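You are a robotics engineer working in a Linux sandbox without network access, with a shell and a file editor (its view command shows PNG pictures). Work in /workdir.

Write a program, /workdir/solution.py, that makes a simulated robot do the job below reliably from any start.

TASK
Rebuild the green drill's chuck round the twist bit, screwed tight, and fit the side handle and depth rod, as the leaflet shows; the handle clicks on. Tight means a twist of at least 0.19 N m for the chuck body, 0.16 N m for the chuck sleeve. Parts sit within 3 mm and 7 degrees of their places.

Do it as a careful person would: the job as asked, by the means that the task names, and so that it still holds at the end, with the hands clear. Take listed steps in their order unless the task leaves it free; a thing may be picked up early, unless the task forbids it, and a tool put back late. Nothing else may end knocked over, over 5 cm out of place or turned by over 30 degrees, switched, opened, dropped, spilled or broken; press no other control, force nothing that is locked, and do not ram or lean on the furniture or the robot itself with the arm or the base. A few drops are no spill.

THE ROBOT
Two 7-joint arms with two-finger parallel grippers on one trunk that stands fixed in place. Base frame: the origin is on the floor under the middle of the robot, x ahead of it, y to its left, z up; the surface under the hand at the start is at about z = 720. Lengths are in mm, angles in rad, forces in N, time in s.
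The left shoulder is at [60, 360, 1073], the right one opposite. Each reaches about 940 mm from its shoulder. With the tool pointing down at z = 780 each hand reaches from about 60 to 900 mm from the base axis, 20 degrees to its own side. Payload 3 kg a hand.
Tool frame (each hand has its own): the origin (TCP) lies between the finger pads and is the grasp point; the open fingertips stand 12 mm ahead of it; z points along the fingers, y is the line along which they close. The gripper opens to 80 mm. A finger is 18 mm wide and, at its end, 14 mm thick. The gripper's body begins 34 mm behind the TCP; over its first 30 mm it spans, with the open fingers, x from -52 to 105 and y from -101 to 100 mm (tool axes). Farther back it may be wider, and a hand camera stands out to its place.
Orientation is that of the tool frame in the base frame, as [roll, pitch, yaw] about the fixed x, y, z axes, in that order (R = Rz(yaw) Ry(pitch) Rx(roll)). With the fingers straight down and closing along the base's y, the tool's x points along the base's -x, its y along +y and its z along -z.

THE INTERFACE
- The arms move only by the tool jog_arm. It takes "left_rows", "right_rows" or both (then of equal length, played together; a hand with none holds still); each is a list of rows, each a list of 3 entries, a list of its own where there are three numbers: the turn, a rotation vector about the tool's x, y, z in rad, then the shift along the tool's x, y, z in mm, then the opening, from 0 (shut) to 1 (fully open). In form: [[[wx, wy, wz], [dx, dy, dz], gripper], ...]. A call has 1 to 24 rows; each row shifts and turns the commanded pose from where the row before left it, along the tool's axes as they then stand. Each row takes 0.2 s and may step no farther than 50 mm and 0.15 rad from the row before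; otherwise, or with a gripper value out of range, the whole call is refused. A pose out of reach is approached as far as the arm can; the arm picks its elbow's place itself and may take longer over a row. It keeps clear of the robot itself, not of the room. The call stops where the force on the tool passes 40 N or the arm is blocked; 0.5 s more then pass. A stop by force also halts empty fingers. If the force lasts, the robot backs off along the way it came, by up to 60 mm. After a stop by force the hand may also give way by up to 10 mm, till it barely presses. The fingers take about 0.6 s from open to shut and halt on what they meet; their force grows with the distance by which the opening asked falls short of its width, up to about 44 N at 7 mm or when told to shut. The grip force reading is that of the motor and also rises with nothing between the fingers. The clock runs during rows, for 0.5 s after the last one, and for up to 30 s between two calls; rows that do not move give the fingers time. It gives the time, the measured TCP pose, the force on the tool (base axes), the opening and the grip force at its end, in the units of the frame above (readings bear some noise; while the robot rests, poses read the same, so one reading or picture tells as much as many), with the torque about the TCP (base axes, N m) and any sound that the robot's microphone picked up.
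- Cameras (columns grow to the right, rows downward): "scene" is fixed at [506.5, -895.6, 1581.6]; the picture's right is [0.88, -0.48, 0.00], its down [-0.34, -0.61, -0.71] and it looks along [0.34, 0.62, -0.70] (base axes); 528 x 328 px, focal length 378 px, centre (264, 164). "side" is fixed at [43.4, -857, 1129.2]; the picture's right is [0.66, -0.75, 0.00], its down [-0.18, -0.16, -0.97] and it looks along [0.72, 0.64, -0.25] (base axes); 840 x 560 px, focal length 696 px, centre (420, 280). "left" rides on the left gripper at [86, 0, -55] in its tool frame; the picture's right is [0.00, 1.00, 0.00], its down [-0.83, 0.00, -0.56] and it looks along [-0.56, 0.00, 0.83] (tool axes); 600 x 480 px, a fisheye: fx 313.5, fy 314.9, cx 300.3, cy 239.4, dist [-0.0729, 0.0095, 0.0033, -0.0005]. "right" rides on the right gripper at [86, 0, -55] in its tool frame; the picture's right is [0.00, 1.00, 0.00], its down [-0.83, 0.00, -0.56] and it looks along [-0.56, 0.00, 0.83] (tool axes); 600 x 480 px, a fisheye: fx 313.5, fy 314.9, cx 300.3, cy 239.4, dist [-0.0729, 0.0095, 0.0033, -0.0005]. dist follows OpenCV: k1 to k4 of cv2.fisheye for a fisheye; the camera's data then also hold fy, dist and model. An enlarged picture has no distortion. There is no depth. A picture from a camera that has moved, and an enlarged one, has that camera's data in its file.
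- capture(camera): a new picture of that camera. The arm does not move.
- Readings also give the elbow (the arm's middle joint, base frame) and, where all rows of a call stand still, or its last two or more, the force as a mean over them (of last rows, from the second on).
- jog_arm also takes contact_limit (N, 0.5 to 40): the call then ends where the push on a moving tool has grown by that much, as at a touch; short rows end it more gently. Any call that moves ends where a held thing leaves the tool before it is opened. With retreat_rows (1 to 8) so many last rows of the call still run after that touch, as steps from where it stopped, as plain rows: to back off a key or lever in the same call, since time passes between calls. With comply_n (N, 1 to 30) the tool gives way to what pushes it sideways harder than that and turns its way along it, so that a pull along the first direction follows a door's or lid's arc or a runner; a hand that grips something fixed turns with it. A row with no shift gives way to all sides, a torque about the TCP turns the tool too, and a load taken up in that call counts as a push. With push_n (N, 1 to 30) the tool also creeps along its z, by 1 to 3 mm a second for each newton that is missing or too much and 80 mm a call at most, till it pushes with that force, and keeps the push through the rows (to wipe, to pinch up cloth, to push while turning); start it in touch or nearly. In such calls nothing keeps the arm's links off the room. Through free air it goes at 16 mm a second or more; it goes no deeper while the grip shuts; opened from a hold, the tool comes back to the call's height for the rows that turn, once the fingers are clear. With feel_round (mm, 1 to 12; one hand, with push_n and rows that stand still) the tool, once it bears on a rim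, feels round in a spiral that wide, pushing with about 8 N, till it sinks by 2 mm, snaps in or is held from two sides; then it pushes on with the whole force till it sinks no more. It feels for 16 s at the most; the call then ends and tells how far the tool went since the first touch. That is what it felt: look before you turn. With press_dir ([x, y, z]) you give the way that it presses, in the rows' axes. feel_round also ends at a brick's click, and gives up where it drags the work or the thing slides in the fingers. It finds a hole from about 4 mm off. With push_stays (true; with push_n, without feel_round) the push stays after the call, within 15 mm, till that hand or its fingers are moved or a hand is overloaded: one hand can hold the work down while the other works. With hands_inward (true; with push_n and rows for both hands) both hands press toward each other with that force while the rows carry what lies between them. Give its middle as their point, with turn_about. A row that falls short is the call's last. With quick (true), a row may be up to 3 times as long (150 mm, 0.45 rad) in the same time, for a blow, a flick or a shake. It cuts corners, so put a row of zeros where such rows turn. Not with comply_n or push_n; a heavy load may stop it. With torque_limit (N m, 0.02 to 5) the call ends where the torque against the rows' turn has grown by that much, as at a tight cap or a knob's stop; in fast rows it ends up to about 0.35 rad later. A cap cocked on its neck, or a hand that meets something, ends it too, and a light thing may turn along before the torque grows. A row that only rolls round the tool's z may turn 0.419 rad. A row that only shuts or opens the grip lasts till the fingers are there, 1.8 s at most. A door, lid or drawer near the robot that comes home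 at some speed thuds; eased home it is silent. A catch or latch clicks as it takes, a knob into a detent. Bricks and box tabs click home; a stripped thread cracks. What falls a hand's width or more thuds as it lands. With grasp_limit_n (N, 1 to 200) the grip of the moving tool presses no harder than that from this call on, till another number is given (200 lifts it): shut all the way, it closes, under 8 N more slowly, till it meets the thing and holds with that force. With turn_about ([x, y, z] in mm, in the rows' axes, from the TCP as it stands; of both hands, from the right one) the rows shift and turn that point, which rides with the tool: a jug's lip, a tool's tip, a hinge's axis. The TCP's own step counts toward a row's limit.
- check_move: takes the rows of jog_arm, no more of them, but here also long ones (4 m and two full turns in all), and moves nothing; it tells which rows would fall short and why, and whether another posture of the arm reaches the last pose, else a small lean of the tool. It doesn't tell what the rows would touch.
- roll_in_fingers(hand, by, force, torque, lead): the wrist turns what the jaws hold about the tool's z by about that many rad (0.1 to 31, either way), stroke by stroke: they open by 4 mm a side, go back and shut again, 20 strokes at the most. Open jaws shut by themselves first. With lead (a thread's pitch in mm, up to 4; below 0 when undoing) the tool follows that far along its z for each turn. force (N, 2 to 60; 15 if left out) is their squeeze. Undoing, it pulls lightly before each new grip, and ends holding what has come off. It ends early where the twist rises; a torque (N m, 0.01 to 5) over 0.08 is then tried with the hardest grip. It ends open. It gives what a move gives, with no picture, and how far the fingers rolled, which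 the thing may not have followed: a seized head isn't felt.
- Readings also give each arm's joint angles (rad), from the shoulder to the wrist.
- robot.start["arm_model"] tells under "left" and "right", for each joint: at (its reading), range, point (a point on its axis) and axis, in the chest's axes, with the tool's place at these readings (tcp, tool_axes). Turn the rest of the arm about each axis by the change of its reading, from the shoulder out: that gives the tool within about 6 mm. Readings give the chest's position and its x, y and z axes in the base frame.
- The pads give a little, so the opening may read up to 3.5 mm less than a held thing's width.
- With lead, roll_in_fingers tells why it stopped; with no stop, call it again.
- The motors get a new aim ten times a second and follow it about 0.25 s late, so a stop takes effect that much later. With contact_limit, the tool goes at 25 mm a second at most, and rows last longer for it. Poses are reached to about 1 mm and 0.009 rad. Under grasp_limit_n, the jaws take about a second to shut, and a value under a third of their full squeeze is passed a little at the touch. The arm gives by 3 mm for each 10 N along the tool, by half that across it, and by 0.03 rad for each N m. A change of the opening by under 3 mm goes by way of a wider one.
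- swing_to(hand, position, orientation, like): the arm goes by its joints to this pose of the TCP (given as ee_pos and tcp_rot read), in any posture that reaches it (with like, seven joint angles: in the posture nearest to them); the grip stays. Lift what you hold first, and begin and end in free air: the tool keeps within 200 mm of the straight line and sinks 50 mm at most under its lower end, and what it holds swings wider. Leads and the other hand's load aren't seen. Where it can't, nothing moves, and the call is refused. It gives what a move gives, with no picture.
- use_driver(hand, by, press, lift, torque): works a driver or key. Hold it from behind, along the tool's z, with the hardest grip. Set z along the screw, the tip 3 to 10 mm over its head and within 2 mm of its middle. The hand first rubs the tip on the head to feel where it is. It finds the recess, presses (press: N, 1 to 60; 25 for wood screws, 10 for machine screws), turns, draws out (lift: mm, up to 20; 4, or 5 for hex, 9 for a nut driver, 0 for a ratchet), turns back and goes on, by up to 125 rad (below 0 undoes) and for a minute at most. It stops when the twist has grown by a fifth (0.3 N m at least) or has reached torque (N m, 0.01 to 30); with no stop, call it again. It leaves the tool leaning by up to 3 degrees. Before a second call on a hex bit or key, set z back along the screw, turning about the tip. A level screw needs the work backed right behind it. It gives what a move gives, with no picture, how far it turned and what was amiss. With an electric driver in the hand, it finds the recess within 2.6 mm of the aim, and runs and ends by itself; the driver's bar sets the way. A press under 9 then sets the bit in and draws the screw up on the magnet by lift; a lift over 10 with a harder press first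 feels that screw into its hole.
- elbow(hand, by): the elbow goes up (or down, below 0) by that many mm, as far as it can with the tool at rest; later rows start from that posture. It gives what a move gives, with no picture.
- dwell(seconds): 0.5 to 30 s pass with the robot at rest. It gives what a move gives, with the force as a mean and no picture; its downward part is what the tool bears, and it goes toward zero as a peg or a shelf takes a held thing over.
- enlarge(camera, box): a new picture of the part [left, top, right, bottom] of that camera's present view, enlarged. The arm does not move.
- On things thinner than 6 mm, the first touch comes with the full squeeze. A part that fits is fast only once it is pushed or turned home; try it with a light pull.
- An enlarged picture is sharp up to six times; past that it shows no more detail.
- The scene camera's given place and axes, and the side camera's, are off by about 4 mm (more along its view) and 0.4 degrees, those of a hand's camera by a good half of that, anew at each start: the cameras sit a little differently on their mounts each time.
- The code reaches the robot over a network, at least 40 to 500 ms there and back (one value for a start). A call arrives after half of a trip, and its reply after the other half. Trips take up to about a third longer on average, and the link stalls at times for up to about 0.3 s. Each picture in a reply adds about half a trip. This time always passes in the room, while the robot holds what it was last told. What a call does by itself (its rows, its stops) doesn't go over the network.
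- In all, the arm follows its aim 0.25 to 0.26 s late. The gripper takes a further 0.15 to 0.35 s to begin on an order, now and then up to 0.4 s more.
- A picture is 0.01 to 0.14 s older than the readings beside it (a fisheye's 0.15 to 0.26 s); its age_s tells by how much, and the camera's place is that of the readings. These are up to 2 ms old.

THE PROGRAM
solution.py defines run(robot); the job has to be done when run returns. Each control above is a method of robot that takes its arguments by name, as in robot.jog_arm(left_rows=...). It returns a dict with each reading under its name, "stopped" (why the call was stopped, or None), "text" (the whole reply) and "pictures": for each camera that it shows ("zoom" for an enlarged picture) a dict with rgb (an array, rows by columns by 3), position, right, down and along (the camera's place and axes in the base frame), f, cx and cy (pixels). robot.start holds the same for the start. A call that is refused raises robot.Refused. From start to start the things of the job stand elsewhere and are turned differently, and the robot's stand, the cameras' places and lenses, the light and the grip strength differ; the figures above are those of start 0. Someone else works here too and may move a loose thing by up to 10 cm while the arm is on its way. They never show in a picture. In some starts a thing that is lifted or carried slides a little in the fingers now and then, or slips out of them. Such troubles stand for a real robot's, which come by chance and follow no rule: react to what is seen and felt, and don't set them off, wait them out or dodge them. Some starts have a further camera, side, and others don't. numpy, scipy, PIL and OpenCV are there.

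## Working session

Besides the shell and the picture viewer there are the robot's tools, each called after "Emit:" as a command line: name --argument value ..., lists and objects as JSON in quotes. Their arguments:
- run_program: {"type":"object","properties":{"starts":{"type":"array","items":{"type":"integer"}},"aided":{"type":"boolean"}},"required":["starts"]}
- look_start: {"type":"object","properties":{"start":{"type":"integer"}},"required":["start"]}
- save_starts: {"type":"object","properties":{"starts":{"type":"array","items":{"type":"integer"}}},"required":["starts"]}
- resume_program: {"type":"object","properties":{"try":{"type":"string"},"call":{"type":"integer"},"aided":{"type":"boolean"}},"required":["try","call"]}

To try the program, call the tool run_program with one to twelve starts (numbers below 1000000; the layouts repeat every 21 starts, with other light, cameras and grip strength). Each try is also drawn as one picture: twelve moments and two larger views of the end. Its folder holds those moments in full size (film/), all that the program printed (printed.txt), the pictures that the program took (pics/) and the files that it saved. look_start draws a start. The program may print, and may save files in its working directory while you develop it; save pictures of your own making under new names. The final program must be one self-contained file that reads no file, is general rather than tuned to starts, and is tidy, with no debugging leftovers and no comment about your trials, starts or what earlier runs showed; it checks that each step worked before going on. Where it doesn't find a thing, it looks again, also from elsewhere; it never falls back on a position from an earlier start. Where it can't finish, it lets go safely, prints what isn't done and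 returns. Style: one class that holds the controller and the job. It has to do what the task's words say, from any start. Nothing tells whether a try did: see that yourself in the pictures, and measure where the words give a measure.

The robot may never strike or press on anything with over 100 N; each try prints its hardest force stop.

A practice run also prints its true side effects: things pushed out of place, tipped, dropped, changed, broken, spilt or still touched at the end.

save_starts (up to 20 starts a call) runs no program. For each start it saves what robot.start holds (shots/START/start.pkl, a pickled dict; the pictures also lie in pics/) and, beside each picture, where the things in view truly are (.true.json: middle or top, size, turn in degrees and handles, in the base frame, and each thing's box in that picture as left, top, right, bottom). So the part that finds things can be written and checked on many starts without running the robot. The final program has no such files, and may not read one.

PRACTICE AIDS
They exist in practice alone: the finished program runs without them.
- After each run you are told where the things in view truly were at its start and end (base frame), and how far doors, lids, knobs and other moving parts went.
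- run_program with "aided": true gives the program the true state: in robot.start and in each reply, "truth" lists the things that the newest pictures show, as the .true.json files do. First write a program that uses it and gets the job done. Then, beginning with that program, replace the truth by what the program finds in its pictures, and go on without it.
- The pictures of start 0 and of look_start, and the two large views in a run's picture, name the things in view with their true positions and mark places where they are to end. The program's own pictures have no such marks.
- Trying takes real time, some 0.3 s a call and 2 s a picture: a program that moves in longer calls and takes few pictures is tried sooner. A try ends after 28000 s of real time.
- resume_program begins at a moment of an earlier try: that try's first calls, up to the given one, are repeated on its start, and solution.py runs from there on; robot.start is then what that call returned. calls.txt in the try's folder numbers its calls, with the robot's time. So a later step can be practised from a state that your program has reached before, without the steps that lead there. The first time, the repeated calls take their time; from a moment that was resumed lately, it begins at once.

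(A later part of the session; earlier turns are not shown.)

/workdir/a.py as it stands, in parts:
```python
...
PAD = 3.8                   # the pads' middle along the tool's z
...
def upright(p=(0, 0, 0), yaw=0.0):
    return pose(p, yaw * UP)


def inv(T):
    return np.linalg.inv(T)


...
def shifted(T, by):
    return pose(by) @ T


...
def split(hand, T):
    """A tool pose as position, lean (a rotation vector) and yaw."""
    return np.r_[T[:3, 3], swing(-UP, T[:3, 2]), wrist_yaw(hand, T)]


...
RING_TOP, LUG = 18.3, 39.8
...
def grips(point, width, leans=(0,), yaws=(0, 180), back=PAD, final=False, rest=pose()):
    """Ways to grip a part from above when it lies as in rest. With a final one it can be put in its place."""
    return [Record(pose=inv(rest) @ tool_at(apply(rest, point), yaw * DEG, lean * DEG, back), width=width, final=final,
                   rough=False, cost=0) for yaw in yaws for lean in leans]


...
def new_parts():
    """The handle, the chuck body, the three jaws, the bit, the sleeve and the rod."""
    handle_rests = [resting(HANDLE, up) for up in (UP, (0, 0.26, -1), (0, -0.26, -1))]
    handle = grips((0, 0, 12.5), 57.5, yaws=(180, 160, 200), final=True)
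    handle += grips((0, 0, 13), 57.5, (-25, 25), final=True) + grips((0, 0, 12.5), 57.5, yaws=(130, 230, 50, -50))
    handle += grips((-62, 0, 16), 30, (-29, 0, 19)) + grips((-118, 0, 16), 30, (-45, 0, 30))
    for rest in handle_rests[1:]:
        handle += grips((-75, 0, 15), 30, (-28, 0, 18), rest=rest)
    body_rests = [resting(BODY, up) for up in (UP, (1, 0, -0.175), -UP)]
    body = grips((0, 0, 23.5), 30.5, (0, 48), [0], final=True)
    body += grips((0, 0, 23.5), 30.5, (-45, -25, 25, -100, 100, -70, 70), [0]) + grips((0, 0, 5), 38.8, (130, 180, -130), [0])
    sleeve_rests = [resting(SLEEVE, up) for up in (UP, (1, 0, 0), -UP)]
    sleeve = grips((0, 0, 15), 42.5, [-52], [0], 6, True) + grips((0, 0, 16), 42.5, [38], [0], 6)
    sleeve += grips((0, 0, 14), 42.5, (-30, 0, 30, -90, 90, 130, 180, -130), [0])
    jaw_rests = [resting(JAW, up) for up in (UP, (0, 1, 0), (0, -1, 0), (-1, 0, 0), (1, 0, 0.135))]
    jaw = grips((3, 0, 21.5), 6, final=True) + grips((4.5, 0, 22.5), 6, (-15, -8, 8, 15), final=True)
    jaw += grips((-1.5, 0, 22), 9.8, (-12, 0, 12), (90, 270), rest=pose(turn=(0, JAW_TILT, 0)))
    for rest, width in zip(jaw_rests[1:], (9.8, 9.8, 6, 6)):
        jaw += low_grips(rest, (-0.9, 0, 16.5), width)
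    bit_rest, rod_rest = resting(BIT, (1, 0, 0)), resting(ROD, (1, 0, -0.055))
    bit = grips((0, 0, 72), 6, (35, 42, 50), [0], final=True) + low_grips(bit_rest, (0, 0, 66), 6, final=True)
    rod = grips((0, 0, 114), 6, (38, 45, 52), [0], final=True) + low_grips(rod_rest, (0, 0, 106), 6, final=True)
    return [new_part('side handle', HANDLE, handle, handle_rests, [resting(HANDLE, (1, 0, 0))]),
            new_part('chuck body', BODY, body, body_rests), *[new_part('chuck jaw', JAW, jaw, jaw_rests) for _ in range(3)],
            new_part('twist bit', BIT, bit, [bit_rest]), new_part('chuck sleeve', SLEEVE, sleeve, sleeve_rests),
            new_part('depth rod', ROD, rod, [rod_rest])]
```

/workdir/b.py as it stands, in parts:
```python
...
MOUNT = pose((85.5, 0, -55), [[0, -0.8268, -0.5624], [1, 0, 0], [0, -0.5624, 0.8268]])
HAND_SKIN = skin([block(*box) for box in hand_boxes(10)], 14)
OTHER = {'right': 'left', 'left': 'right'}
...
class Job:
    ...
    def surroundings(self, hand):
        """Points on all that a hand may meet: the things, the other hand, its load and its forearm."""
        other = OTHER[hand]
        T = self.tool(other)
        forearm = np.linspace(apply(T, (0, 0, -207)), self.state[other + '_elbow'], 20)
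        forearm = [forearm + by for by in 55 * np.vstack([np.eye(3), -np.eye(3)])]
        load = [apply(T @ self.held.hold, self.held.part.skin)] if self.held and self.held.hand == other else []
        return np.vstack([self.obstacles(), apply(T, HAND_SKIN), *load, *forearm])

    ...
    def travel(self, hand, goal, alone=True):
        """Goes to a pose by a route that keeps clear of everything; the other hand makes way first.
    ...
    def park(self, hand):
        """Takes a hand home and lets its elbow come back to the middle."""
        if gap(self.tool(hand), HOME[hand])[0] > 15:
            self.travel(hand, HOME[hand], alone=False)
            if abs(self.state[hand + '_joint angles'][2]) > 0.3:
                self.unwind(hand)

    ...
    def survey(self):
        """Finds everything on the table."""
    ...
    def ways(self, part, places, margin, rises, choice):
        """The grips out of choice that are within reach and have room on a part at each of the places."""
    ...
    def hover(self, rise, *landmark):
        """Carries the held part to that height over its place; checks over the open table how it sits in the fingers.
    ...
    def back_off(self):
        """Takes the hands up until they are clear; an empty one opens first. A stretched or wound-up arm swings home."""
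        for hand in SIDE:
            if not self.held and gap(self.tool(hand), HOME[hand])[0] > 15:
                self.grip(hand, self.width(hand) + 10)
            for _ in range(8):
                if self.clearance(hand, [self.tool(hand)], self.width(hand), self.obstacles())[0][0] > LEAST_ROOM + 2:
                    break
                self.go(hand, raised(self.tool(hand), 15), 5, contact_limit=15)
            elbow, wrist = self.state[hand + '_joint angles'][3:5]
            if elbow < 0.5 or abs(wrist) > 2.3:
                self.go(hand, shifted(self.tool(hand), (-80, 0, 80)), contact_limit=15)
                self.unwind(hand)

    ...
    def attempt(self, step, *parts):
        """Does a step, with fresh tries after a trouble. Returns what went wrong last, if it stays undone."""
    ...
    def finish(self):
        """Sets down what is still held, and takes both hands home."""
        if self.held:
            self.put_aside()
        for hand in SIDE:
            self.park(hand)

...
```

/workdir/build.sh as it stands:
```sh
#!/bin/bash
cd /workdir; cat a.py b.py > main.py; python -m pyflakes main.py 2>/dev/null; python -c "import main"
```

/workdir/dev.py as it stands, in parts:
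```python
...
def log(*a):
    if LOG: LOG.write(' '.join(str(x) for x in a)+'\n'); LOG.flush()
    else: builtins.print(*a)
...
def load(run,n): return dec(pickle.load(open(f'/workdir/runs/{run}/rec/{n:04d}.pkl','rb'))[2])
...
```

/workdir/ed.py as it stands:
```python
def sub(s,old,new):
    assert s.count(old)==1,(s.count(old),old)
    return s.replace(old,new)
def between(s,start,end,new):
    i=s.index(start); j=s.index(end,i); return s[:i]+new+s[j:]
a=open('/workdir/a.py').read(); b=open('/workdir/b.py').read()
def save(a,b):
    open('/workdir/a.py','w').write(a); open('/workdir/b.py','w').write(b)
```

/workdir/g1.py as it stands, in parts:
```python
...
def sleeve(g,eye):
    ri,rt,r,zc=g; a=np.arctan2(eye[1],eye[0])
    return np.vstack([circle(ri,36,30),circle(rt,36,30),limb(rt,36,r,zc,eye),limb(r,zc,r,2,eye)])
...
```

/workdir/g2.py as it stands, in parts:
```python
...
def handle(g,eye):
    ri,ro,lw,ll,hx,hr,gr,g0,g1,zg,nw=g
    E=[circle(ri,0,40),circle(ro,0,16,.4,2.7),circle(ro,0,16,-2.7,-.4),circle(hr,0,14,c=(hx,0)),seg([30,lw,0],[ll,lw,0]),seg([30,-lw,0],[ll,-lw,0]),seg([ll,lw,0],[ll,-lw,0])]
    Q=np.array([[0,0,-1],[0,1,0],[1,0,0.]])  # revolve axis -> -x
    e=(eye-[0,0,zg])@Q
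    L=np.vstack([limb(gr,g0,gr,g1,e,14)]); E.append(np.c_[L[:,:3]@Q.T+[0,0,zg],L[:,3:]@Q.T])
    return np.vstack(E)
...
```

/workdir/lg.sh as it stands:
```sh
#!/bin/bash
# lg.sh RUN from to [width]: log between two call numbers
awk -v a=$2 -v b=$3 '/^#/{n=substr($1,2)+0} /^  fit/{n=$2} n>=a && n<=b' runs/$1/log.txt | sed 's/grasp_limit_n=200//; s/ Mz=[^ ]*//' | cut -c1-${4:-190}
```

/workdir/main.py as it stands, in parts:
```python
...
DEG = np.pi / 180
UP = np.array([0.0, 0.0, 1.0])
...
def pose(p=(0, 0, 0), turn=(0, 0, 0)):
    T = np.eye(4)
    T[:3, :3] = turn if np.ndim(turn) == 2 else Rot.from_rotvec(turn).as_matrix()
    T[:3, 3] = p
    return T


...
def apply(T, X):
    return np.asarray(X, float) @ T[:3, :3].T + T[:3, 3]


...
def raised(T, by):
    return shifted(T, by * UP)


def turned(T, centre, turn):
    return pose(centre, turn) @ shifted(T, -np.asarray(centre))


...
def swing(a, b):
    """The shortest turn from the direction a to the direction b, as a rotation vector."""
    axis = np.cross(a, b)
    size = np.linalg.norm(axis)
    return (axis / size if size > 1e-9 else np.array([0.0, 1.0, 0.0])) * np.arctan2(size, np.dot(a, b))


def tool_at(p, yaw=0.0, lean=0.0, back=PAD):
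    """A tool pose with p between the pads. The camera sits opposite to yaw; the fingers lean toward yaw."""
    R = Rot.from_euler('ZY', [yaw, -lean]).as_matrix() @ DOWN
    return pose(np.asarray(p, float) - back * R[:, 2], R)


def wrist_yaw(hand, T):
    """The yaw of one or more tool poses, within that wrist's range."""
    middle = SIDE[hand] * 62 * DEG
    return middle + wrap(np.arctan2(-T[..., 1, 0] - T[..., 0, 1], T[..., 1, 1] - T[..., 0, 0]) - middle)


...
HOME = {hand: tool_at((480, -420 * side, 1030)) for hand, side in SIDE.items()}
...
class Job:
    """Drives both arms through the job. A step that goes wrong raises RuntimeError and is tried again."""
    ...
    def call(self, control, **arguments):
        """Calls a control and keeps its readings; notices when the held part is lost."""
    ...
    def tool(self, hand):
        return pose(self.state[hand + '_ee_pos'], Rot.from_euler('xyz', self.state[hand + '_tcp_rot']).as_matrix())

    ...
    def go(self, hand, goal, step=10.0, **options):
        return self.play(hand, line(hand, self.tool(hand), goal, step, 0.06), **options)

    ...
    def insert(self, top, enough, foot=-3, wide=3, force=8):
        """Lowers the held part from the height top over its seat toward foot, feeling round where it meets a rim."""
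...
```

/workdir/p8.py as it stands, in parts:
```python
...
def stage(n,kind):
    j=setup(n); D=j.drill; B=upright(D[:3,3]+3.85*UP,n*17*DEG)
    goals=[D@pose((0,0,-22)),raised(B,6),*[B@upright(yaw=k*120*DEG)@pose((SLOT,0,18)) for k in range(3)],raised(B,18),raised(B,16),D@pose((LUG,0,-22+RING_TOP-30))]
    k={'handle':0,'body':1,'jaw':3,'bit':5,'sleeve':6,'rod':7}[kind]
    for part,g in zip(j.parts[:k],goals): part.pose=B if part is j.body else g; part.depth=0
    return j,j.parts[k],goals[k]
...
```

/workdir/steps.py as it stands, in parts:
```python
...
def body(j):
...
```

```bash
cd /workdir; ./lg.sh 038_start113 600 700 230 | grep -v "refit_hold\|settle\|near_views\|<park" ; grep -n "40 N\|passed" runs/038_start113/log.txt | cut -c1-250 | head
```

```text
#600 t=1225.0 grip<take  left=1  p=[824.5 172.3 841.4] F=[0.4 -0.6 0.8] w=5.4  
#601 t=1227.9 fetch<fit_rod  left=11 p=[824.2 173.8 884.8] F=[1.0 0.1 -0.8] w=5.4  
#602 t=1231.8 travel<carry  left=15 p=[656.8 116.1 964.2] F=[0.5 0.2 -0.1] w=12.6  heard: thud
DROP depth rod [647.31 120.69 847.82] yaw-40.9 tilt6.3 last_leg True
>>> 602 Trouble: the depth rod slipped (induced).
#603 t=1233.1 grip<back_off  left=1  p=[656.8 115.4 964.4] F=[-0.2 0.8 0.2] w=22.4  
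TRUTH depth rod heard thud last [653.36 117.38 909.93] [([684.0, 86.0, 726.0], -161.0, 93, [713.0, 740.0])]
#605 t=1237.2 travel<look_over  left=15 p=[553.4 119.1 933.1] F=[0.0 0.2 -0.9] w=0.1  
  fit 608 look_over ROD [686.01  73.9  720.01] yaw0.0 tilt0.0 share=0.10 err[  2.  -12.1  56.5] true yaw-161.0 tilt93 z[713.0, 740.0]
  fit 617 <genexpr> ROD [655.8  142.27 729.95] yaw-62.4 tilt93.1 share=0.64 err[0.8 1.  0.5] true yaw-161.0 tilt93 z[713.0, 740.0]
FOUND depth rod [684.76  86.98 726.36] up [ 1.    0.   -0.05] axis [ 0.46 -0.88 -0.05] [([684.0, 86.0, 726.0], -161.0, 93, [713.0, 740.0])] t23
  plan depth rod left grip 9 at [702.  54. 733.   0.   0.   0. -60.] to [622.  91. 733.   0.   0.   0. -58.] False 1.18 1.01 cpu4.1
#618 t=1266.9 travel<take  left=24 p=[675.7 59.8 769.8] F=[-1.0 -0.3 -0.4] w=21.3 cpu5.1 
#619 t=1268.8 travel<take  left=6 p=[700.9 55.1 764.1] F=[-0.9 -0.9 0.0] w=21.3  
  fit 622 take ROD [655.55 141.6  729.72] yaw-62.7 tilt93.1 share=0.49 err[0.1 0.1 0.3] true yaw-161.0 tilt93 z[713.0, 740.0]
#625 t=1274.5 take<fetch  left=6 cl=5 p=[701.9 52.2 736.1] F=[-0.5 1.1 1.1] w=21.3  
#626 t=1276.6 take<fetch  left=7 cl=2 p=[701.3 52.7 732.5] F=[0.1 -0.1 0.6] w=21.3  
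#627 t=1277.7 grip<take  left=1  p=[701.6 53.0 732.6] F=[0.4 0.2 0.0] w=11.8  stopped in row 1: the force on the tool passed its limit at 40 N (the readings are from after the stop); the commanded pose is now the measured one
>>> 627 Trouble: the depth rod does not come between the fingers.
#628 t=1278.6 grip<back_off  left=1  p=[701.5 52.8 732.6] F=[-0.6 0.5 -0.8] w=21.6  
#629 t=1279.9 back_off  left=3 cl=15 p=[701.4 52.7 747.4] F=[0.4 -0.5 0.1] w=21.6  
TRUTH depth rod heard thud last [684.14  86.13 726.29] [([683.0, 86.0, 726.0], -157.0, 93, [713.0, 740.0])]
#631 t=1283.5 travel<look_over  left=13 p=[584.6 87.3 934.7] F=[0.0 0.8 -0.2] w=0.1  
  fit 634 look_over ROD [740.36  43.54 719.99] yaw0.0 tilt0.0 share=0.24 err[ 57.4 -42.5  56.5] true yaw-157.0 tilt93 z[713.0, 740.0]
  fit 642 <genexpr> ROD [651.9  140.01 729.58] yaw-58.7 tilt93.1 share=0.59 err[1.3 0.7 0.1] true yaw-157.0 tilt93 z[713.0, 740.0]
FOUND depth rod [684.34  86.7  726.36] up [ 1.    0.   -0.05] axis [ 0.52 -0.85 -0.05] [([683.0, 86.0, 726.0], -157.0, 93, [713.0, 740.0])] t22
  plan depth rod right grip 9 at [684.  87. 733.   0.   0.   0. -60.] to [601.  -2. 733.   0.   0.   0. 119.] False 1.26 1.11 cpu4.3
#645 t=1321.1 travel<take  right=24 p=[684.2 86.4 764.3] F=[-0.1 -0.5 -0.4] w=20.7  
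  fit 648 take ROD [651.55 140.62 729.69] yaw-59.1 tilt93.1 share=0.53 err[0.6 1.1 0.3] true yaw-157.0 tilt93 z[713.0, 740.0]
#650 t=1325.9 take<fetch  right=6 cl=5 p=[683.2 87.6 736.8] F=[-0.8 0.6 0.2] w=20.7  
#651 t=1328.3 take<fetch  right=8 cl=2 p=[684.0 86.6 732.3] F=[-0.4 1.1 1.4] w=20.7  stopped in row 8: CONTACT
#652 t=1329.6 grip<take  right=1  p=[684.1 86.6 732.3] F=[0.4 0.3 -0.5] w=5.2  
#653 t=1331.3 fetch<fit_rod  right=5 p=[683.5 86.7 775.6] F=[0.0 -0.1 -0.9] w=5.2  
#654 t=1337.0 travel<carry  right=24 p=[618.6 26.0 778.5] F=[0.3 0.4 -0.2] w=5.2  
#655 t=1340.3 travel<carry  right=13 p=[600.9 -1.4 778.5] F=[0.2 0.6 -0.7] w=5.2  
#656 t=1342.8 set_down<fetch  right=9 cl=4 p=[600.4 -2.1 738.9] F=[0.1 0.1 -0.2] w=5.2  
#657 t=1345.6 set_down<fetch  right=16 cl=2 p=[600.9 -1.4 732.3] F=[-0.6 -0.6 -0.2] w=5.2  stopped in row 11: CONTACT
#658 t=1346.9 grip<let_go  right=1  p=[600.9 -1.5 732.4] F=[-0.4 0.0 0.1] w=20.1  
#659 t=1348.3 lift<let_go  right=4 p=[599.9 -2.4 763.8] F=[0.5 0.7 -0.5] w=20.1  
>>> 659 Trouble: the depth rod had to be moved into the open.
#660 t=1349.7 grip<back_off  right=1  p=[599.9 -2.3 764.0] F=[-0.5 1.2 0.7] w=30.0  
TRUTH depth rod heard  last [601.22  -1.98 726.36] [([601.0, -1.0, 726.0], 23.0, 93, [713.0, 740.0])]
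#662 t=1355.5 travel<look_over  right=24 p=[503.4 -1.8 935.1] F=[1.0 -0.2 0.9] w=0.0  
  fit 665 look_over ROD [656.28  27.53 720.  ] yaw0.0 tilt0.0 share=0.08 err[55.3 28.5 56.5] true yaw23.0 tilt93 z[713.0, 740.0]
  fit 672 <genexpr> ROD [631.11 -55.79 729.64] yaw119.1 tilt93.1 share=0.74 err[-0.2 -0.3  0.2] true yaw23.0 tilt93 z[713.0, 740.0]
FOUND depth rod [600.76  -1.26 726.36] up [ 1.    0.   -0.05] axis [-0.49  0.87 -0.05] [([601.0, -1.0, 726.0], 23.0, 93, [713.0, 740.0])] t24
  plan depth rod right grip 3 at [577.  41. 735. -45. -25.   0. 119.] to [ 781.  -81. 1016.   41.    6.   -0.   99.] True 2.55 1.57 cpu0.6
#675 t=1386.6 travel<take  right=24 p=[557.1 -57.0 824.0] F=[0.9 -0.7 0.9] w=28.0  
#676 t=1389.3 travel<take  right=10 p=[578.6 40.3 767.4] F=[-0.5 -0.3 -0.7] w=28.0  
  fit 679 take ROD [632.05 -54.92 729.97] yaw119.0 tilt93.1 share=0.85 err[0.8 0.6 0.5] true yaw23.0 tilt93 z[713.0, 740.0]
#681 t=1394.1 take<fetch  right=6 cl=5 p=[579.1 42.2 737.2] F=[-0.5 -0.4 -0.2] w=28.0  
#682 t=1396.3 take<fetch  right=6 cl=2 p=[578.7 41.3 734.5] F=[-0.3 -0.9 0.4] w=27.9  stopped in row 6: CONTACT
#683 t=1397.6 grip<take  right=1  p=[578.7 41.4 734.5] F=[-1.2 -0.1 -0.4] w=5.1  
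#684 t=1399.3 fetch<fit_rod  right=5 p=[579.3 41.0 778.8] F=[0.1 0.5 0.3] w=5.1  
#685 t=1405.8 travel<carry  right=24 p=[655.1 -82.1 975.6] F=[-0.2 0.5 0.2] w=5.1  
#686 t=1407.9 travel<carry  right=7 p=[654.1 -78.8 853.8] F=[-0.9 0.6 -0.1] w=5.1  
#687 t=1410.9 travel<carry  right=10 p=[658.0 -79.1 1063.0] F=[1.0 0.0 -0.5] w=5.1  
#688 t=1415.3 travel<side_views  left=17 p=[443.5 -69.2 1099.3] F=[-0.2 -0.2 0.0] w=79.6  
  fit 690 side_views SLEEVE [780.   -30.22 955.31] yaw0.0 tilt0.0 share=0.87 err[ 0.  -0.2  0.3] true yaw47.0 tilt0 z[955.0, 991.0]
#695 t=1425.3 travel<carry  right=5 p=[779.6 -80.3 1062.6] F=[-0.6 0.6 -0.6] w=0.3  heard: thud | stopped in row 5: the held thing left the tool; the commanded pose is now the measured one
>>> 695 Trouble: the depth rod slipped out of the fingers.
#696 t=1426.6 grip<back_off  right=1  p=[779.7 -80.5 1062.7] F=[-0.7 -0.5 0.8] w=9.9  heard: thud thud
TRUTH depth rod heard thudthud, thud last [ 777.57  -69.55 1014.23] [([440.0, 64.0, 6.0], -25.0, 93, [-6.0, 19.0])]
643:#627 t=1277.7 grip<take  left=1 grasp_limit_n=200 p=[701.6 53.0 732.6] F=[0.4 0.2 0.0] Mz=-0.01 w=11.8  stopped in row 1: the force on the tool passed its limit at 40 N (the readings are from after the stop); the commanded pose is now the measure
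```

```bash
cd /workdir; sed -n 669,674p runs/038_start107/calls.txt | cut -c1-150; cat > w1.py <<'E'
# wrist statistics: q5,q6 at the ends of calls, by step
from dev import *
import re
for r in sorted(sum([glob.glob(f'runs/{p}_*') for p in sys.argv[1:]],[])):
    out=[]
    for l in open(r+'/log.txt'):
        if l.startswith('  plan'): plan=' '.join(l.split()[2:6])
        m=re.match(r'#(\d+) t=\S+ (\S+)\s+(left|right)=',l)
        if m and 'travel' in m[2]:
            d=pickle.load(open(f'{r}/rec/{int(m[1]):04d}.pkl','rb'))[2]; q=d[m[3]+'_joint angles']
            if abs(q[4])>1.7 or q[5]<-0.2: out.append(f"#{m[1]} {m[2][7:]} {plan} {m[3][0]} q5={q[4]:.1f} q6={q[5]:.1f}")
    if out: print(r[5:],' | '.join(out[:4]))
E
python w1.py 036 037 038 | cut -c1-260
```

```text
669 1258.8 s jog_arm
670 1265.3 s jog_arm
671 1266.2 s jog_arm
672 1270.3 s jog_arm
673 1272.3 s jog_arm
674 1274.0 s jog_arm
036_start88 #274 take jaw left grip 16 l q5=-1.7 q6=0.7
037_start98 #364 screw sleeve right grip 0 r q5=-1.7 q6=0.3
038_start106 #168 carry jaw right grip 24 r q5=-0.9 q6=-0.3 | #169 carry jaw right grip 24 r q5=-0.9 q6=-0.3
038_start107 #670 carry rod left grip 2 l q5=2.5 q6=-0.5 | #671 carry rod left grip 2 l q5=2.9 q6=-0.6 | #677 carry rod left grip 2 l q5=2.9 q6=-0.6 | #678 carry rod left grip 2 l q5=2.7 q6=-0.5
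038_start108 #538 carry bit right grip 3 r q5=-0.2 q6=-0.2 | #643 screw sleeve right grip 0 r q5=-0.9 q6=-0.2
038_start110 #286 carry bit right grip 3 r q5=0.4 q6=-0.2 | #287 carry bit right grip 3 r q5=0.5 q6=-0.2
038_start111 #512 take bit left grip 3 l q5=-1.7 q6=1.1
038_start113 #373 carry jaw left grip 16 l q5=-1.7 q6=0.6 | #469 carry bit right grip 3 r q5=-0.1 q6=-0.2
```

```bash
cd /workdir; cat > solution.py <<'E'
import sys; sys.path.insert(0,'/workdir')
from main import *
def run(robot):
    s=robot.start
    T=pose(s['left_ee_pos'],Rot.from_euler('xyz',s['left_tcp_rot']).as_matrix())
    print(s['left_joint angles'])
    like=[0,-0.2,0,2.4,0,0.9,0]
    for name,G,lk in (('inplace',T,like),('up',raised(T,80),like),('down-pointing',tool_at(T[:3,3]+60*UP,wrist_yaw('left',T)),like),('home',HOME['left'],like),('homelow',raised(HOME['left'],-120),like)):
        try:
            r=robot.swing_to(hand='left',position=G[:3,3].tolist(),orientation=Rot.from_matrix(G[:3,:3]).as_euler('xyz').tolist(),like=lk)
            print(name,'ok',r['time'],r['left_joint angles'],r['left_ee_pos'],r['left_width'],r['stopped'])
            if abs(r['left_joint angles'][4])<1.6: break
        except robot.Refused as e: print(name,e)
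E
```

```text
(no output)
```

Emit:
resume_program --try "038_start107" --call 671

```text
start 107: the program ran to its end; ended at 1272 s after 5 calls; force stops 0; side effects: dr rod is still touched; picture: runs/039_start107/film.png
truly, at the start (base frame, mm): chuck jaw middle [775.0, 181.0, 761.0], turned -90.0 degrees; chuck jaw middle [775.0, 131.0, 761.0], turned -90.0 degrees; chuck jaw middle [775.0, 81.0, 761.0], turned -90.0 degrees; lacing twist bit middle [825.0, 130.0, 772.0], turned -90.0 degrees; depth rod middle [825.0, 70.0, 787.0], turned -90.0 degrees; side handle middle [656.0, -32.0, 735.0], turned -60.0 degrees; chuck body middle [663.0, -268.0, 736.0], turned 67.0 degrees; chuck sleeve middle [787.0, -377.0, 738.0], turned -50.0 degrees
truly, at the end (base frame, mm): chuck jaw middle [782.0, -121.0, 978.0], turned 74.0 degrees; chuck jaw middle [772.0, -132.0, 978.0], turned -166.0 degrees; chuck jaw middle [578.0, 22.0, 723.0], turned -77.0 degrees; lacing twist bit middle [716.0, 183.0, 741.0], turned -10.0 degrees; depth rod middle [649.0, -70.0, 956.0], turned -63.0 degrees; side handle middle [779.0, -85.0, 933.0], turned -89.0 degrees; chuck body middle [780.0, -130.0, 961.0], turned 74.0 degrees; chuck sleeve middle [780.0, -130.0, 974.0], turned -6.0 degrees; spare burr middle [825.0, 190.0, 756.0], turned -90.0 degrees
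[0.979, 0.785, -0.349, 1.141, 2.852, -0.574, -2.391]
inplace it found no way there; nothing moved
up it found no way there; nothing moved
down-pointing it found no way there; nothing moved
home it found no way there; nothing moved
homelow it found no way there; nothing moved
```

```bash
cd /workdir; cat > solution.py <<'E'
import sys; sys.path.insert(0,'/workdir')
from main import *
import pickle
def run(robot):
    st=pickle.load(open('/workdir/runs/038_start107/rec/start.pkl','rb'))
    for k in st: robot.start.setdefault(k,st[k])
    j=Job(robot); j.opening['left']=0
    def show(n): print(n,j.state['time'],j.state['left_joint angles'],np.round(split('left',j.tool('left'))/([1]*3+[DEG]*4)))
    show('start')
    like=[0,-0.2,0,2.4,0,0.9,0]
    def sw(name,G,**k):
        try:
            j.call('swing_to',hand='left',position=G[:3,3].tolist(),orientation=Rot.from_matrix(G[:3,:3]).as_euler('xyz').tolist(),**k); show(name)
        except robot.Refused as e: print(name,e)
        return abs(j.state['left_joint angles'][4])<1.6
    if sw('home nolike',HOME['left']): return
    if sw('home',HOME['left'],like=like): return
    for _ in range(3):
        T=j.tool('left'); fore=apply(T,(0,0,-207))-j.state['left_elbow']; 
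        j.go('left',turned(T,T[:3,3],0.5*swing(T[:3,2],fore/np.linalg.norm(fore)))); show('straighter')
        if sw('home',HOME['left'],like=like): return
        if sw('inplace',j.tool('left'),like=like): return
E
```

```text
(no output)
```

Emit:
resume_program --try "038_start107" --call 671

```text
start 107: the program ran to its end; ended at 1280 s after 4 calls; force stops 0; side effects: dr rod is still touched; picture: runs/040_start107/film.png
truly, at the start (base frame, mm): chuck jaw middle [775.0, 181.0, 761.0], turned -90.0 degrees; chuck jaw middle [775.0, 131.0, 761.0], turned -90.0 degrees; chuck jaw middle [775.0, 81.0, 761.0], turned -90.0 degrees; lacing twist bit middle [825.0, 130.0, 772.0], turned -90.0 degrees; depth rod middle [825.0, 70.0, 787.0], turned -90.0 degrees; side handle middle [656.0, -32.0, 735.0], turned -60.0 degrees; chuck body middle [663.0, -268.0, 736.0], turned 67.0 degrees; chuck sleeve middle [787.0, -377.0, 738.0], turned -50.0 degrees
truly, at the end (base frame, mm): chuck jaw middle [578.0, 22.0, 723.0], turned -77.0 degrees; lacing twist bit middle [716.0, 183.0, 741.0], turned -10.0 degrees; depth rod middle [441.0, 420.0, 997.0], turned -59.0 degrees; side handle middle [779.0, -85.0, 933.0], turned -89.0 degrees; chuck body middle [780.0, -130.0, 961.0], turned 74.0 degrees; chuck sleeve middle [780.0, -130.0, 974.0], turned -6.0 degrees
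start 1271.7 [0.979, 0.785, -0.349, 1.141, 2.852, -0.574, -2.391] [ 652.  -71. 1008.  -11.  -44.    0.  -14.]
home nolike it found no way there; nothing moved
home it found no way there; nothing moved
straighter 1274.8 [1.356, 0.682, -0.742, 1.607, 2.665, -0.024, -2.028] [ 650.  -71. 1008.  -26.  -54.    0.  -19.]
home 1279.9 [-0.044, -0.328, -0.098, 2.525, -0.037, 0.942, -0.113] [ 480.  420. 1033.   -0.   -0.    0.   -0.]
```

```bash
cd /workdir; python - <<'E'
from ed import *
b=sub(b,'''            elbow, wrist = self.state[hand + '_joint angles'][3:5]
            if elbow < 0.5 or abs(wrist) > 2.3:
                self.go(hand, shifted(self.tool(hand), (-80, 0, 80)), contact_limit=15)
''','''            T, (elbow, twist, bend) = self.tool(hand), self.state[hand + '_joint angles'][3:6]
            if elbow < 0.5 or abs(twist) > 2.3 or bend < -0.5:
                straighter = (bend < 0) * swing(T[:3, 2], apply(T, WRIST) - self.state[hand + '_elbow']) / 2
                self.go(hand, shifted(turned(T, T[:3, 3], straighter), (-80, 0, 80)), contact_limit=15)
''')
b=b.replace("(0, 0, -207)","WRIST")
b=sub(b,"HAND_SKIN =","WRIST = (0, 0, -207)\nHAND_SKIN =")
save(a,b)
E
./build.sh; cat > e3.py <<'E'
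# dev: repeated carries of a virtual rod from the rack to its seat
from dev import *
import dev
class Windy(Job):
    def check_hold(s,*a): pass
    def run(s):
        s.survey(); D=s.drill; B=upright(D[:3,3]+3.85*UP); rod=s.rod
        real=[apply(p.pose,p.skin) for p in s.parts if p is not rod]
        s.handle.pose=D@pose((0,0,-22)); s.body.pose=B; s.bit.pose=raised(B,18); s.sleeve.pose=raised(B,12)
        s.fixtures=np.vstack([s.fixtures,*real]); seat=D@pose((LUG,0,-22+RING_TOP-30)); hole=rod.pose
        stat={}
        for it in range(36):
            lean,back=[(52,PAD),(45,6),(42,8)][it%3]; yaw=[-40,-50,-60,-70][it//3%4]
            G=grips((0,0,114),6,[lean],[0],back,True)[0]; rod.pose=hole
            end=min([w for w in s.ways(rod,[seat],10,(6,18),[G]) if w.hand=='left'],key=lambda w:w.cost)
            s.opening['left']=6; s.held=None
            s.attempt(lambda: (s.park('left'), s.travel('left',raised(upright(hole[:3,3],yaw*DEG),43)@G.pose)))
            rod.pose=None; q0=s.state['left_joint angles']
            s.held=Record(hand='left',part=rod,grip=G,hold=inv(G.pose),place=end.place,last_leg=True,tries=0)
            r=s.attempt(lambda: s.hover(45,1,1))
            main.print(lean,yaw,np.round(q0[4:6],2),np.round(s.state['left_joint angles'][2:6],2),len(s.troubles),r or '')
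        s.held=None; s.finish()
E
cat > solution.py <<'E'
import sys; sys.path.insert(0,'/workdir')
import dev, e3
def run(robot): dev.go(robot, job=e3.Windy)
E
```

```text
(no output)
```

Emit:
run_program --starts '[107,110]' --aided true

```text
start 107: the program ran to its end; ended at 902 s after 275 calls; force stops 0; side effects: none; picture: runs/041_start107/film.png
truly, at the start (base frame, mm): chuck jaw middle [775.0, 181.0, 761.0], turned -90.0 degrees; chuck jaw middle [775.0, 131.0, 761.0], turned -90.0 degrees; chuck jaw middle [775.0, 81.0, 761.0], turned -90.0 degrees; lacing twist bit middle [825.0, 130.0, 772.0], turned -90.0 degrees; depth rod middle [825.0, 70.0, 787.0], turned -90.0 degrees; side handle middle [656.0, -32.0, 735.0], turned -60.0 degrees; chuck body middle [663.0, -268.0, 736.0], turned 67.0 degrees; chuck sleeve middle [787.0, -377.0, 738.0], turned -50.0 degrees
truly, at the end (base frame, mm): chuck jaw middle [775.0, 181.0, 761.0], turned -90.0 degrees; chuck jaw middle [775.0, 131.0, 761.0], turned -90.0 degrees; chuck jaw middle [775.0, 81.0, 761.0], turned -90.0 degrees; lacing twist bit middle [825.0, 130.0, 772.0], turned -90.0 degrees; depth rod middle [825.0, 70.0, 787.0], turned -90.0 degrees; side handle middle [656.0, -32.0, 735.0], turned -60.0 degrees; chuck body middle [663.0, -268.0, 736.0], turned 67.0 degrees; chuck sleeve middle [787.0, -377.0, 738.0], turned -50.0 degrees
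#33 t=48.0 52 -40 [ 0.74 -0.1 ] [-1.3   0.73  0.54  0.85] 0 
#39 t=70.4 45 -40 [0.55 0.05] [-0.85  0.68  0.25  0.85] 0 
#45 t=93.5 42 -40 [0.46 0.11] [-0.63  0.64  0.07  0.9 ] 0 
#52 t=119.3 52 -50 [1.06 0.18] [-1.15  0.71  0.34  0.84] 0 
#59 t=143.7 45 -50 [0.72 0.22] [-0.78  0.77  0.16  0.8 ] 0 
#66 t=165.7 42 -50 [0.61 0.26] [-0.56  0.62 -0.    0.91] 0 
#73 t=190.7 52 -60 [1.03 0.4 ] [-1.09  0.73  0.27  0.82] 0 
#80 t=217.1 45 -60 [0.76 0.4 ] [-0.67  0.7   0.05  0.83] 0 
#87 t=240.3 42 -60 [0.67 0.43] [-0.5   0.6  -0.06  0.92] 0 
#94 t=265.1 52 -70 [0.96 0.6 ] [-0.95  0.71  0.1   0.82] 0 
#101 t=291.5 45 -70 [0.74 0.6 ] [-0.61  0.72 -0.03  0.82] 0 
#108 t=315.9 42 -70 [0.66 0.6 ] [-0.46  0.54 -0.1   0.95] 0 
#115 t=338.7 52 -40 [ 0.9  -0.07] [-1.31  0.69  0.54  0.87] 0 
#121 t=361.8 45 -40 [0.57 0.05] [-0.86  0.73  0.26  0.82] 0 
#127 t=384.7 42 -40 [0.48 0.11] [-0.97  0.66  0.44  0.92] 0 
#134 t=413.0 52 -50 [1.06 0.18] [-1.15  0.73  0.35  0.83] 0 
#141 t=437.4 45 -50 [0.73 0.22] [-0.78  0.76  0.16  0.8 ] 0 
#148 t=459.3 42 -50 [0.61 0.26] [-0.56  0.61 -0.    0.92] 0 
#155 t=483.4 52 -60 [1.03 0.4 ] [-1.09  0.71  0.27  0.83] 0 
#162 t=508.6 45 -60 [0.77 0.4 ] [-0.68  0.72  0.06  0.82] 0 
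#169 t=531.8 42 -60 [0.67 0.43] [-0.51  0.55 -0.06  0.95] 0 
#176 t=558.2 52 -70 [0.95 0.61] [-0.94  0.66  0.09  0.85] 0 
#183 t=584.7 45 -70 [0.74 0.6 ] [-0.58  0.73 -0.05  0.82] 0 
#190 t=608.3 42 -70 [0.66 0.61] [-0.46  0.61 -0.11  0.92] 0 
#197 t=630.3 52 -40 [ 0.87 -0.07] [-1.31  0.68  0.54  0.88] 0 
#203 t=652.6 45 -40 [0.57 0.06] [-1.09  0.71  0.54  0.87] 0 
#209 t=675.2 42 -40 [0.47 0.11] [-0.62  0.6   0.07  0.92] 0 
#216 t=699.4 52 -50 [1.06 0.17] [-1.14  0.7   0.35  0.84] 0 
#223 t=723.7 45 -50 [0.73 0.22] [-0.78  0.77  0.16  0.79] 0 
#230 t=745.9 42 -50 [0.61 0.26] [-0.57  0.55  0.02  0.94] 0 
#237 t=770.1 52 -60 [1.04 0.4 ] [-1.09  0.72  0.28  0.83] 0 
#244 t=795.6 45 -60 [0.77 0.4 ] [-0.68  0.74  0.05  0.82] 0 
#251 t=818.7 42 -60 [0.67 0.43] [-0.5   0.62 -0.07  0.91] 0 
#258 t=843.5 52 -70 [0.96 0.6 ] [-0.94  0.71  0.1   0.83] 0 
#265 t=869.9 45 -70 [0.75 0.59] [-0.6   0.77 -0.04  0.8 ] 0 
#272 t=893.6 42 -70 [0.66 0.61] [-0.48  0.65 -0.1   0.9 ] 0

start 110: the program ran to its end; ended at 979 s after 275 calls; force stops 0; side effects: none; picture: runs/041_start110/film.png
truly, at the start (base frame, mm): chuck jaw middle [775.0, 181.0, 761.0], turned -90.0 degrees; chuck jaw middle [775.0, 131.0, 761.0], turned -90.0 degrees; chuck jaw middle [775.0, 81.0, 761.0], turned -90.0 degrees; lacing twist bit middle [825.0, 130.0, 772.0], turned -90.0 degrees; depth rod middle [825.0, 70.0, 787.0], turned -90.0 degrees; side handle middle [696.0, 10.0, 735.0], turned 3.0 degrees; chuck body middle [698.0, -118.0, 736.0], turned -122.0 degrees; chuck sleeve middle [705.0, -438.0, 738.0], turned 64.0 degrees; spare burr middle [825.0, 190.0, 756.0], turned -90.0 degrees
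truly, at the end (base frame, mm): chuck jaw middle [775.0, 181.0, 761.0], turned -90.0 degrees; chuck jaw middle [775.0, 131.0, 761.0], turned -90.0 degrees; chuck jaw middle [775.0, 81.0, 761.0], turned -90.0 degrees; lacing twist bit middle [825.0, 130.0, 772.0], turned -90.0 degrees; depth rod middle [825.0, 70.0, 787.0], turned -90.0 degrees; side handle middle [696.0, 10.0, 735.0], turned 3.0 degrees; chuck body middle [698.0, -118.0, 736.0], turned -122.0 degrees; chuck sleeve middle [705.0, -438.0, 738.0], turned 64.0 degrees
#33 t=58.0 52 -40 [ 0.77 -0.08] [-1.28  0.57  0.53  0.96] 0 
#39 t=81.8 45 -40 [0.56 0.05] [-1.08  0.74  0.53  0.85] 0 
#45 t=106.0 42 -40 [0.47 0.11] [-0.96  0.64  0.43  0.92] 0 
#52 t=134.5 52 -50 [1.05 0.18] [-1.13  0.54  0.35  0.96] 0 
#59 t=161.0 45 -50 [0.71 0.23] [-0.76  0.74  0.16  0.81] 0 
#66 t=185.0 42 -50 [0.61 0.26] [-0.57  0.64  0.    0.9 ] 0 
#73 t=211.1 52 -60 [1.04 0.4 ] [-1.06  0.59  0.26  0.92] 0 
#80 t=237.9 45 -60 [0.77 0.41] [-0.66  0.75  0.05  0.81] 0 
#87 t=262.6 42 -60 [0.66 0.43] [-0.52  0.62 -0.05  0.91] 0 
#94 t=290.6 52 -70 [0.95 0.61] [-0.91  0.56  0.11  0.93] 0 
#101 t=319.7 45 -70 [0.75 0.6 ] [-0.6   0.74 -0.02  0.81] 0 
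#108 t=344.9 42 -70 [0.66 0.61] [-0.47  0.67 -0.11  0.88] 0 
#115 t=369.1 52 -40 [ 0.9  -0.06] [-1.3   0.49  0.54  0.99] 0 
#121 t=392.9 45 -40 [0.58 0.05] [-1.08  0.72  0.54  0.85] 0 
#127 t=416.7 42 -40 [0.48 0.12] [-0.95  0.64  0.44  0.92] 0 
#134 t=445.0 52 -50 [1.05 0.18] [-1.12  0.6   0.34  0.93] 0 
#141 t=470.9 45 -50 [0.71 0.22] [-0.77  0.77  0.16  0.8 ] 0 
#148 t=495.0 42 -50 [0.61 0.26] [-0.57  0.62  0.    0.9 ] 0 
#155 t=521.4 52 -60 [1.03 0.4 ] [-1.06  0.58  0.28  0.92] 0 
#162 t=549.8 45 -60 [0.76 0.41] [-0.68  0.74  0.06  0.81] 0 
#169 t=575.1 42 -60 [0.66 0.43] [-0.52  0.61 -0.05  0.92] 0 
#176 t=601.7 52 -70 [0.96 0.6 ] [-0.92  0.63  0.11  0.9 ] 0 
#183 t=630.1 45 -70 [0.74 0.59] [-0.6   0.73 -0.04  0.81] 0 
#190 t=657.3 42 -70 [0.66 0.61] [-0.46  0.61 -0.11  0.91] 0 
#197 t=681.2 52 -40 [ 0.87 -0.08] [-1.28  0.56  0.52  0.95] 0 
#203 t=705.5 45 -40 [0.57 0.05] [-0.86  0.75  0.27  0.81] 0 
#209 t=729.7 42 -40 [0.47 0.11] [-0.96  0.62  0.43  0.93] 0 
#216 t=758.5 52 -50 [1.06 0.18] [-1.12  0.48  0.34  0.98] 0 
#223 t=784.8 45 -50 [0.72 0.22] [-0.75  0.77  0.14  0.8 ] 0 
#230 t=808.7 42 -50 [0.6  0.25] [-0.56  0.66 -0.    0.89] 0 
#237 t=835.2 52 -60 [1.04 0.4 ] [-1.05  0.58  0.26  0.92] 0 
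#244 t=863.5 45 -60 [0.76 0.4 ] [-0.66  0.74  0.03  0.81] 0 
#251 t=888.5 42 -60 [0.65 0.44] [-0.51  0.59 -0.05  0.92] 0 
#258 t=915.7 52 -70 [0.95 0.6 ] [-0.93  0.56  0.12  0.93] 0 
#265 t=944.1 45 -70 [0.74 0.6 ] [-0.6   0.77 -0.04  0.79] 0 
#272 t=969.6 42 -70 [0.66 0.61] [-0.47  0.64 -0.1   0.9 ] 0
```

```bash
cd /workdir; python - <<'E'
from ed import *
a=sub(a,"rod = grips((0, 0, 114), 6, (38, 45, 52), [0], final=True)","rod = grips((0, 0, 114), 6, (38, 45), [0], 6, True)")
save(a,b)
E
./build.sh; python q1.py rod "(0,1,4)" 1; cat > solution.py <<'E'
import sys,os; sys.path.insert(0,'/workdir')
from p8 import *
def run(robot):
    cwd=os.getcwd(); os.chdir('/workdir'); j,rod,g=stage(2,'rod'); os.chdir(cwd)
    del j.play, j.check_hold
    st=pickle.load(open('/workdir/runs/038_start107/rec/start.pkl','rb'))
    j.state.update(robot.start); robot.start.update({k:st[k] for k in ('arm_model','pictures')}); j.robot=robot
    j.opening['left']=0; G=grips((0,0,114),6,[52],[0],PAD,True)[0]
    end=min([w for w in j.ways(rod,[g],10,(6,18),[G]) if w.hand=='left'],key=lambda w:w.cost); rod.pose=None
    j.held=Record(hand='left',part=rod,grip=G,hold=inv(G.pose),place=end.place,last_leg=True,tries=0)
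    j.back_off(); print(j.state['left_joint angles'])
    print(j.attempt(j.fit_rod,rod)); j.finish()
E
```

```text
0 rod  l1(0.53,0.99) rows 45 spare0.31  2s
1 rod  l0(0.44,0.55) rows 49 spare0.55  2s
4 rod  l0(0.44,0.68) rows 46 spare0.37  2s
```

Emit:
resume_program --try "038_start107" --call 671

```text
start 107: the program crashed; ended at 1278 s after 2 calls; force stops 0; side effects: dr rod is still touched; picture: runs/042_start107/film.png
truly, at the start (base frame, mm): chuck jaw middle [775.0, 181.0, 761.0], turned -90.0 degrees; chuck jaw middle [775.0, 131.0, 761.0], turned -90.0 degrees; chuck jaw middle [775.0, 81.0, 761.0], turned -90.0 degrees; lacing twist bit middle [825.0, 130.0, 772.0], turned -90.0 degrees; depth rod middle [825.0, 70.0, 787.0], turned -90.0 degrees; side handle middle [656.0, -32.0, 735.0], turned -60.0 degrees; chuck body middle [663.0, -268.0, 736.0], turned 67.0 degrees; chuck sleeve middle [787.0, -377.0, 738.0], turned -50.0 degrees
truly, at the end (base frame, mm): chuck jaw middle [578.0, 22.0, 723.0], turned -77.0 degrees; lacing twist bit middle [716.0, 183.0, 741.0], turned -10.0 degrees; depth rod middle [577.0, -80.0, 1036.0], turned -71.0 degrees; side handle middle [779.0, -85.0, 933.0], turned -89.0 degrees; chuck body middle [780.0, -130.0, 961.0], turned 74.0 degrees; chuck sleeve middle [780.0, -130.0, 974.0], turned -6.0 degrees
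Traceback (most recent call last):
  File "solution.py", line 11, in run
    j.back_off(); print(j.state['left_joint angles'])
    ~~~~~~~~~~^^
  File "/workdir/main.py", line 1640, in back_off
    self.unwind(hand)
    ~~~~~~~~~~~^^^^^^
  File "/workdir/main.py", line 952, in unwind
    self.call('swing_to', hand=hand, position=HOME[hand][:3, 3].tolist(), orientation=[np.pi, 0, np.pi],
    ~~~~~~~~~^^^^^^^^^^^^^^^^^^^^^^^^^^^^^^^^^^^^^^^^^^^^^^^^^^^^^^^^^^^^^^^^^^^^^^^^^^^^^^^^^^^^^^^^^^^
  File "/workdir/main.py", line 786, in call
    reply = getattr(self.robot, control)(**arguments)
Refused: it found no way there; nothing moved
```

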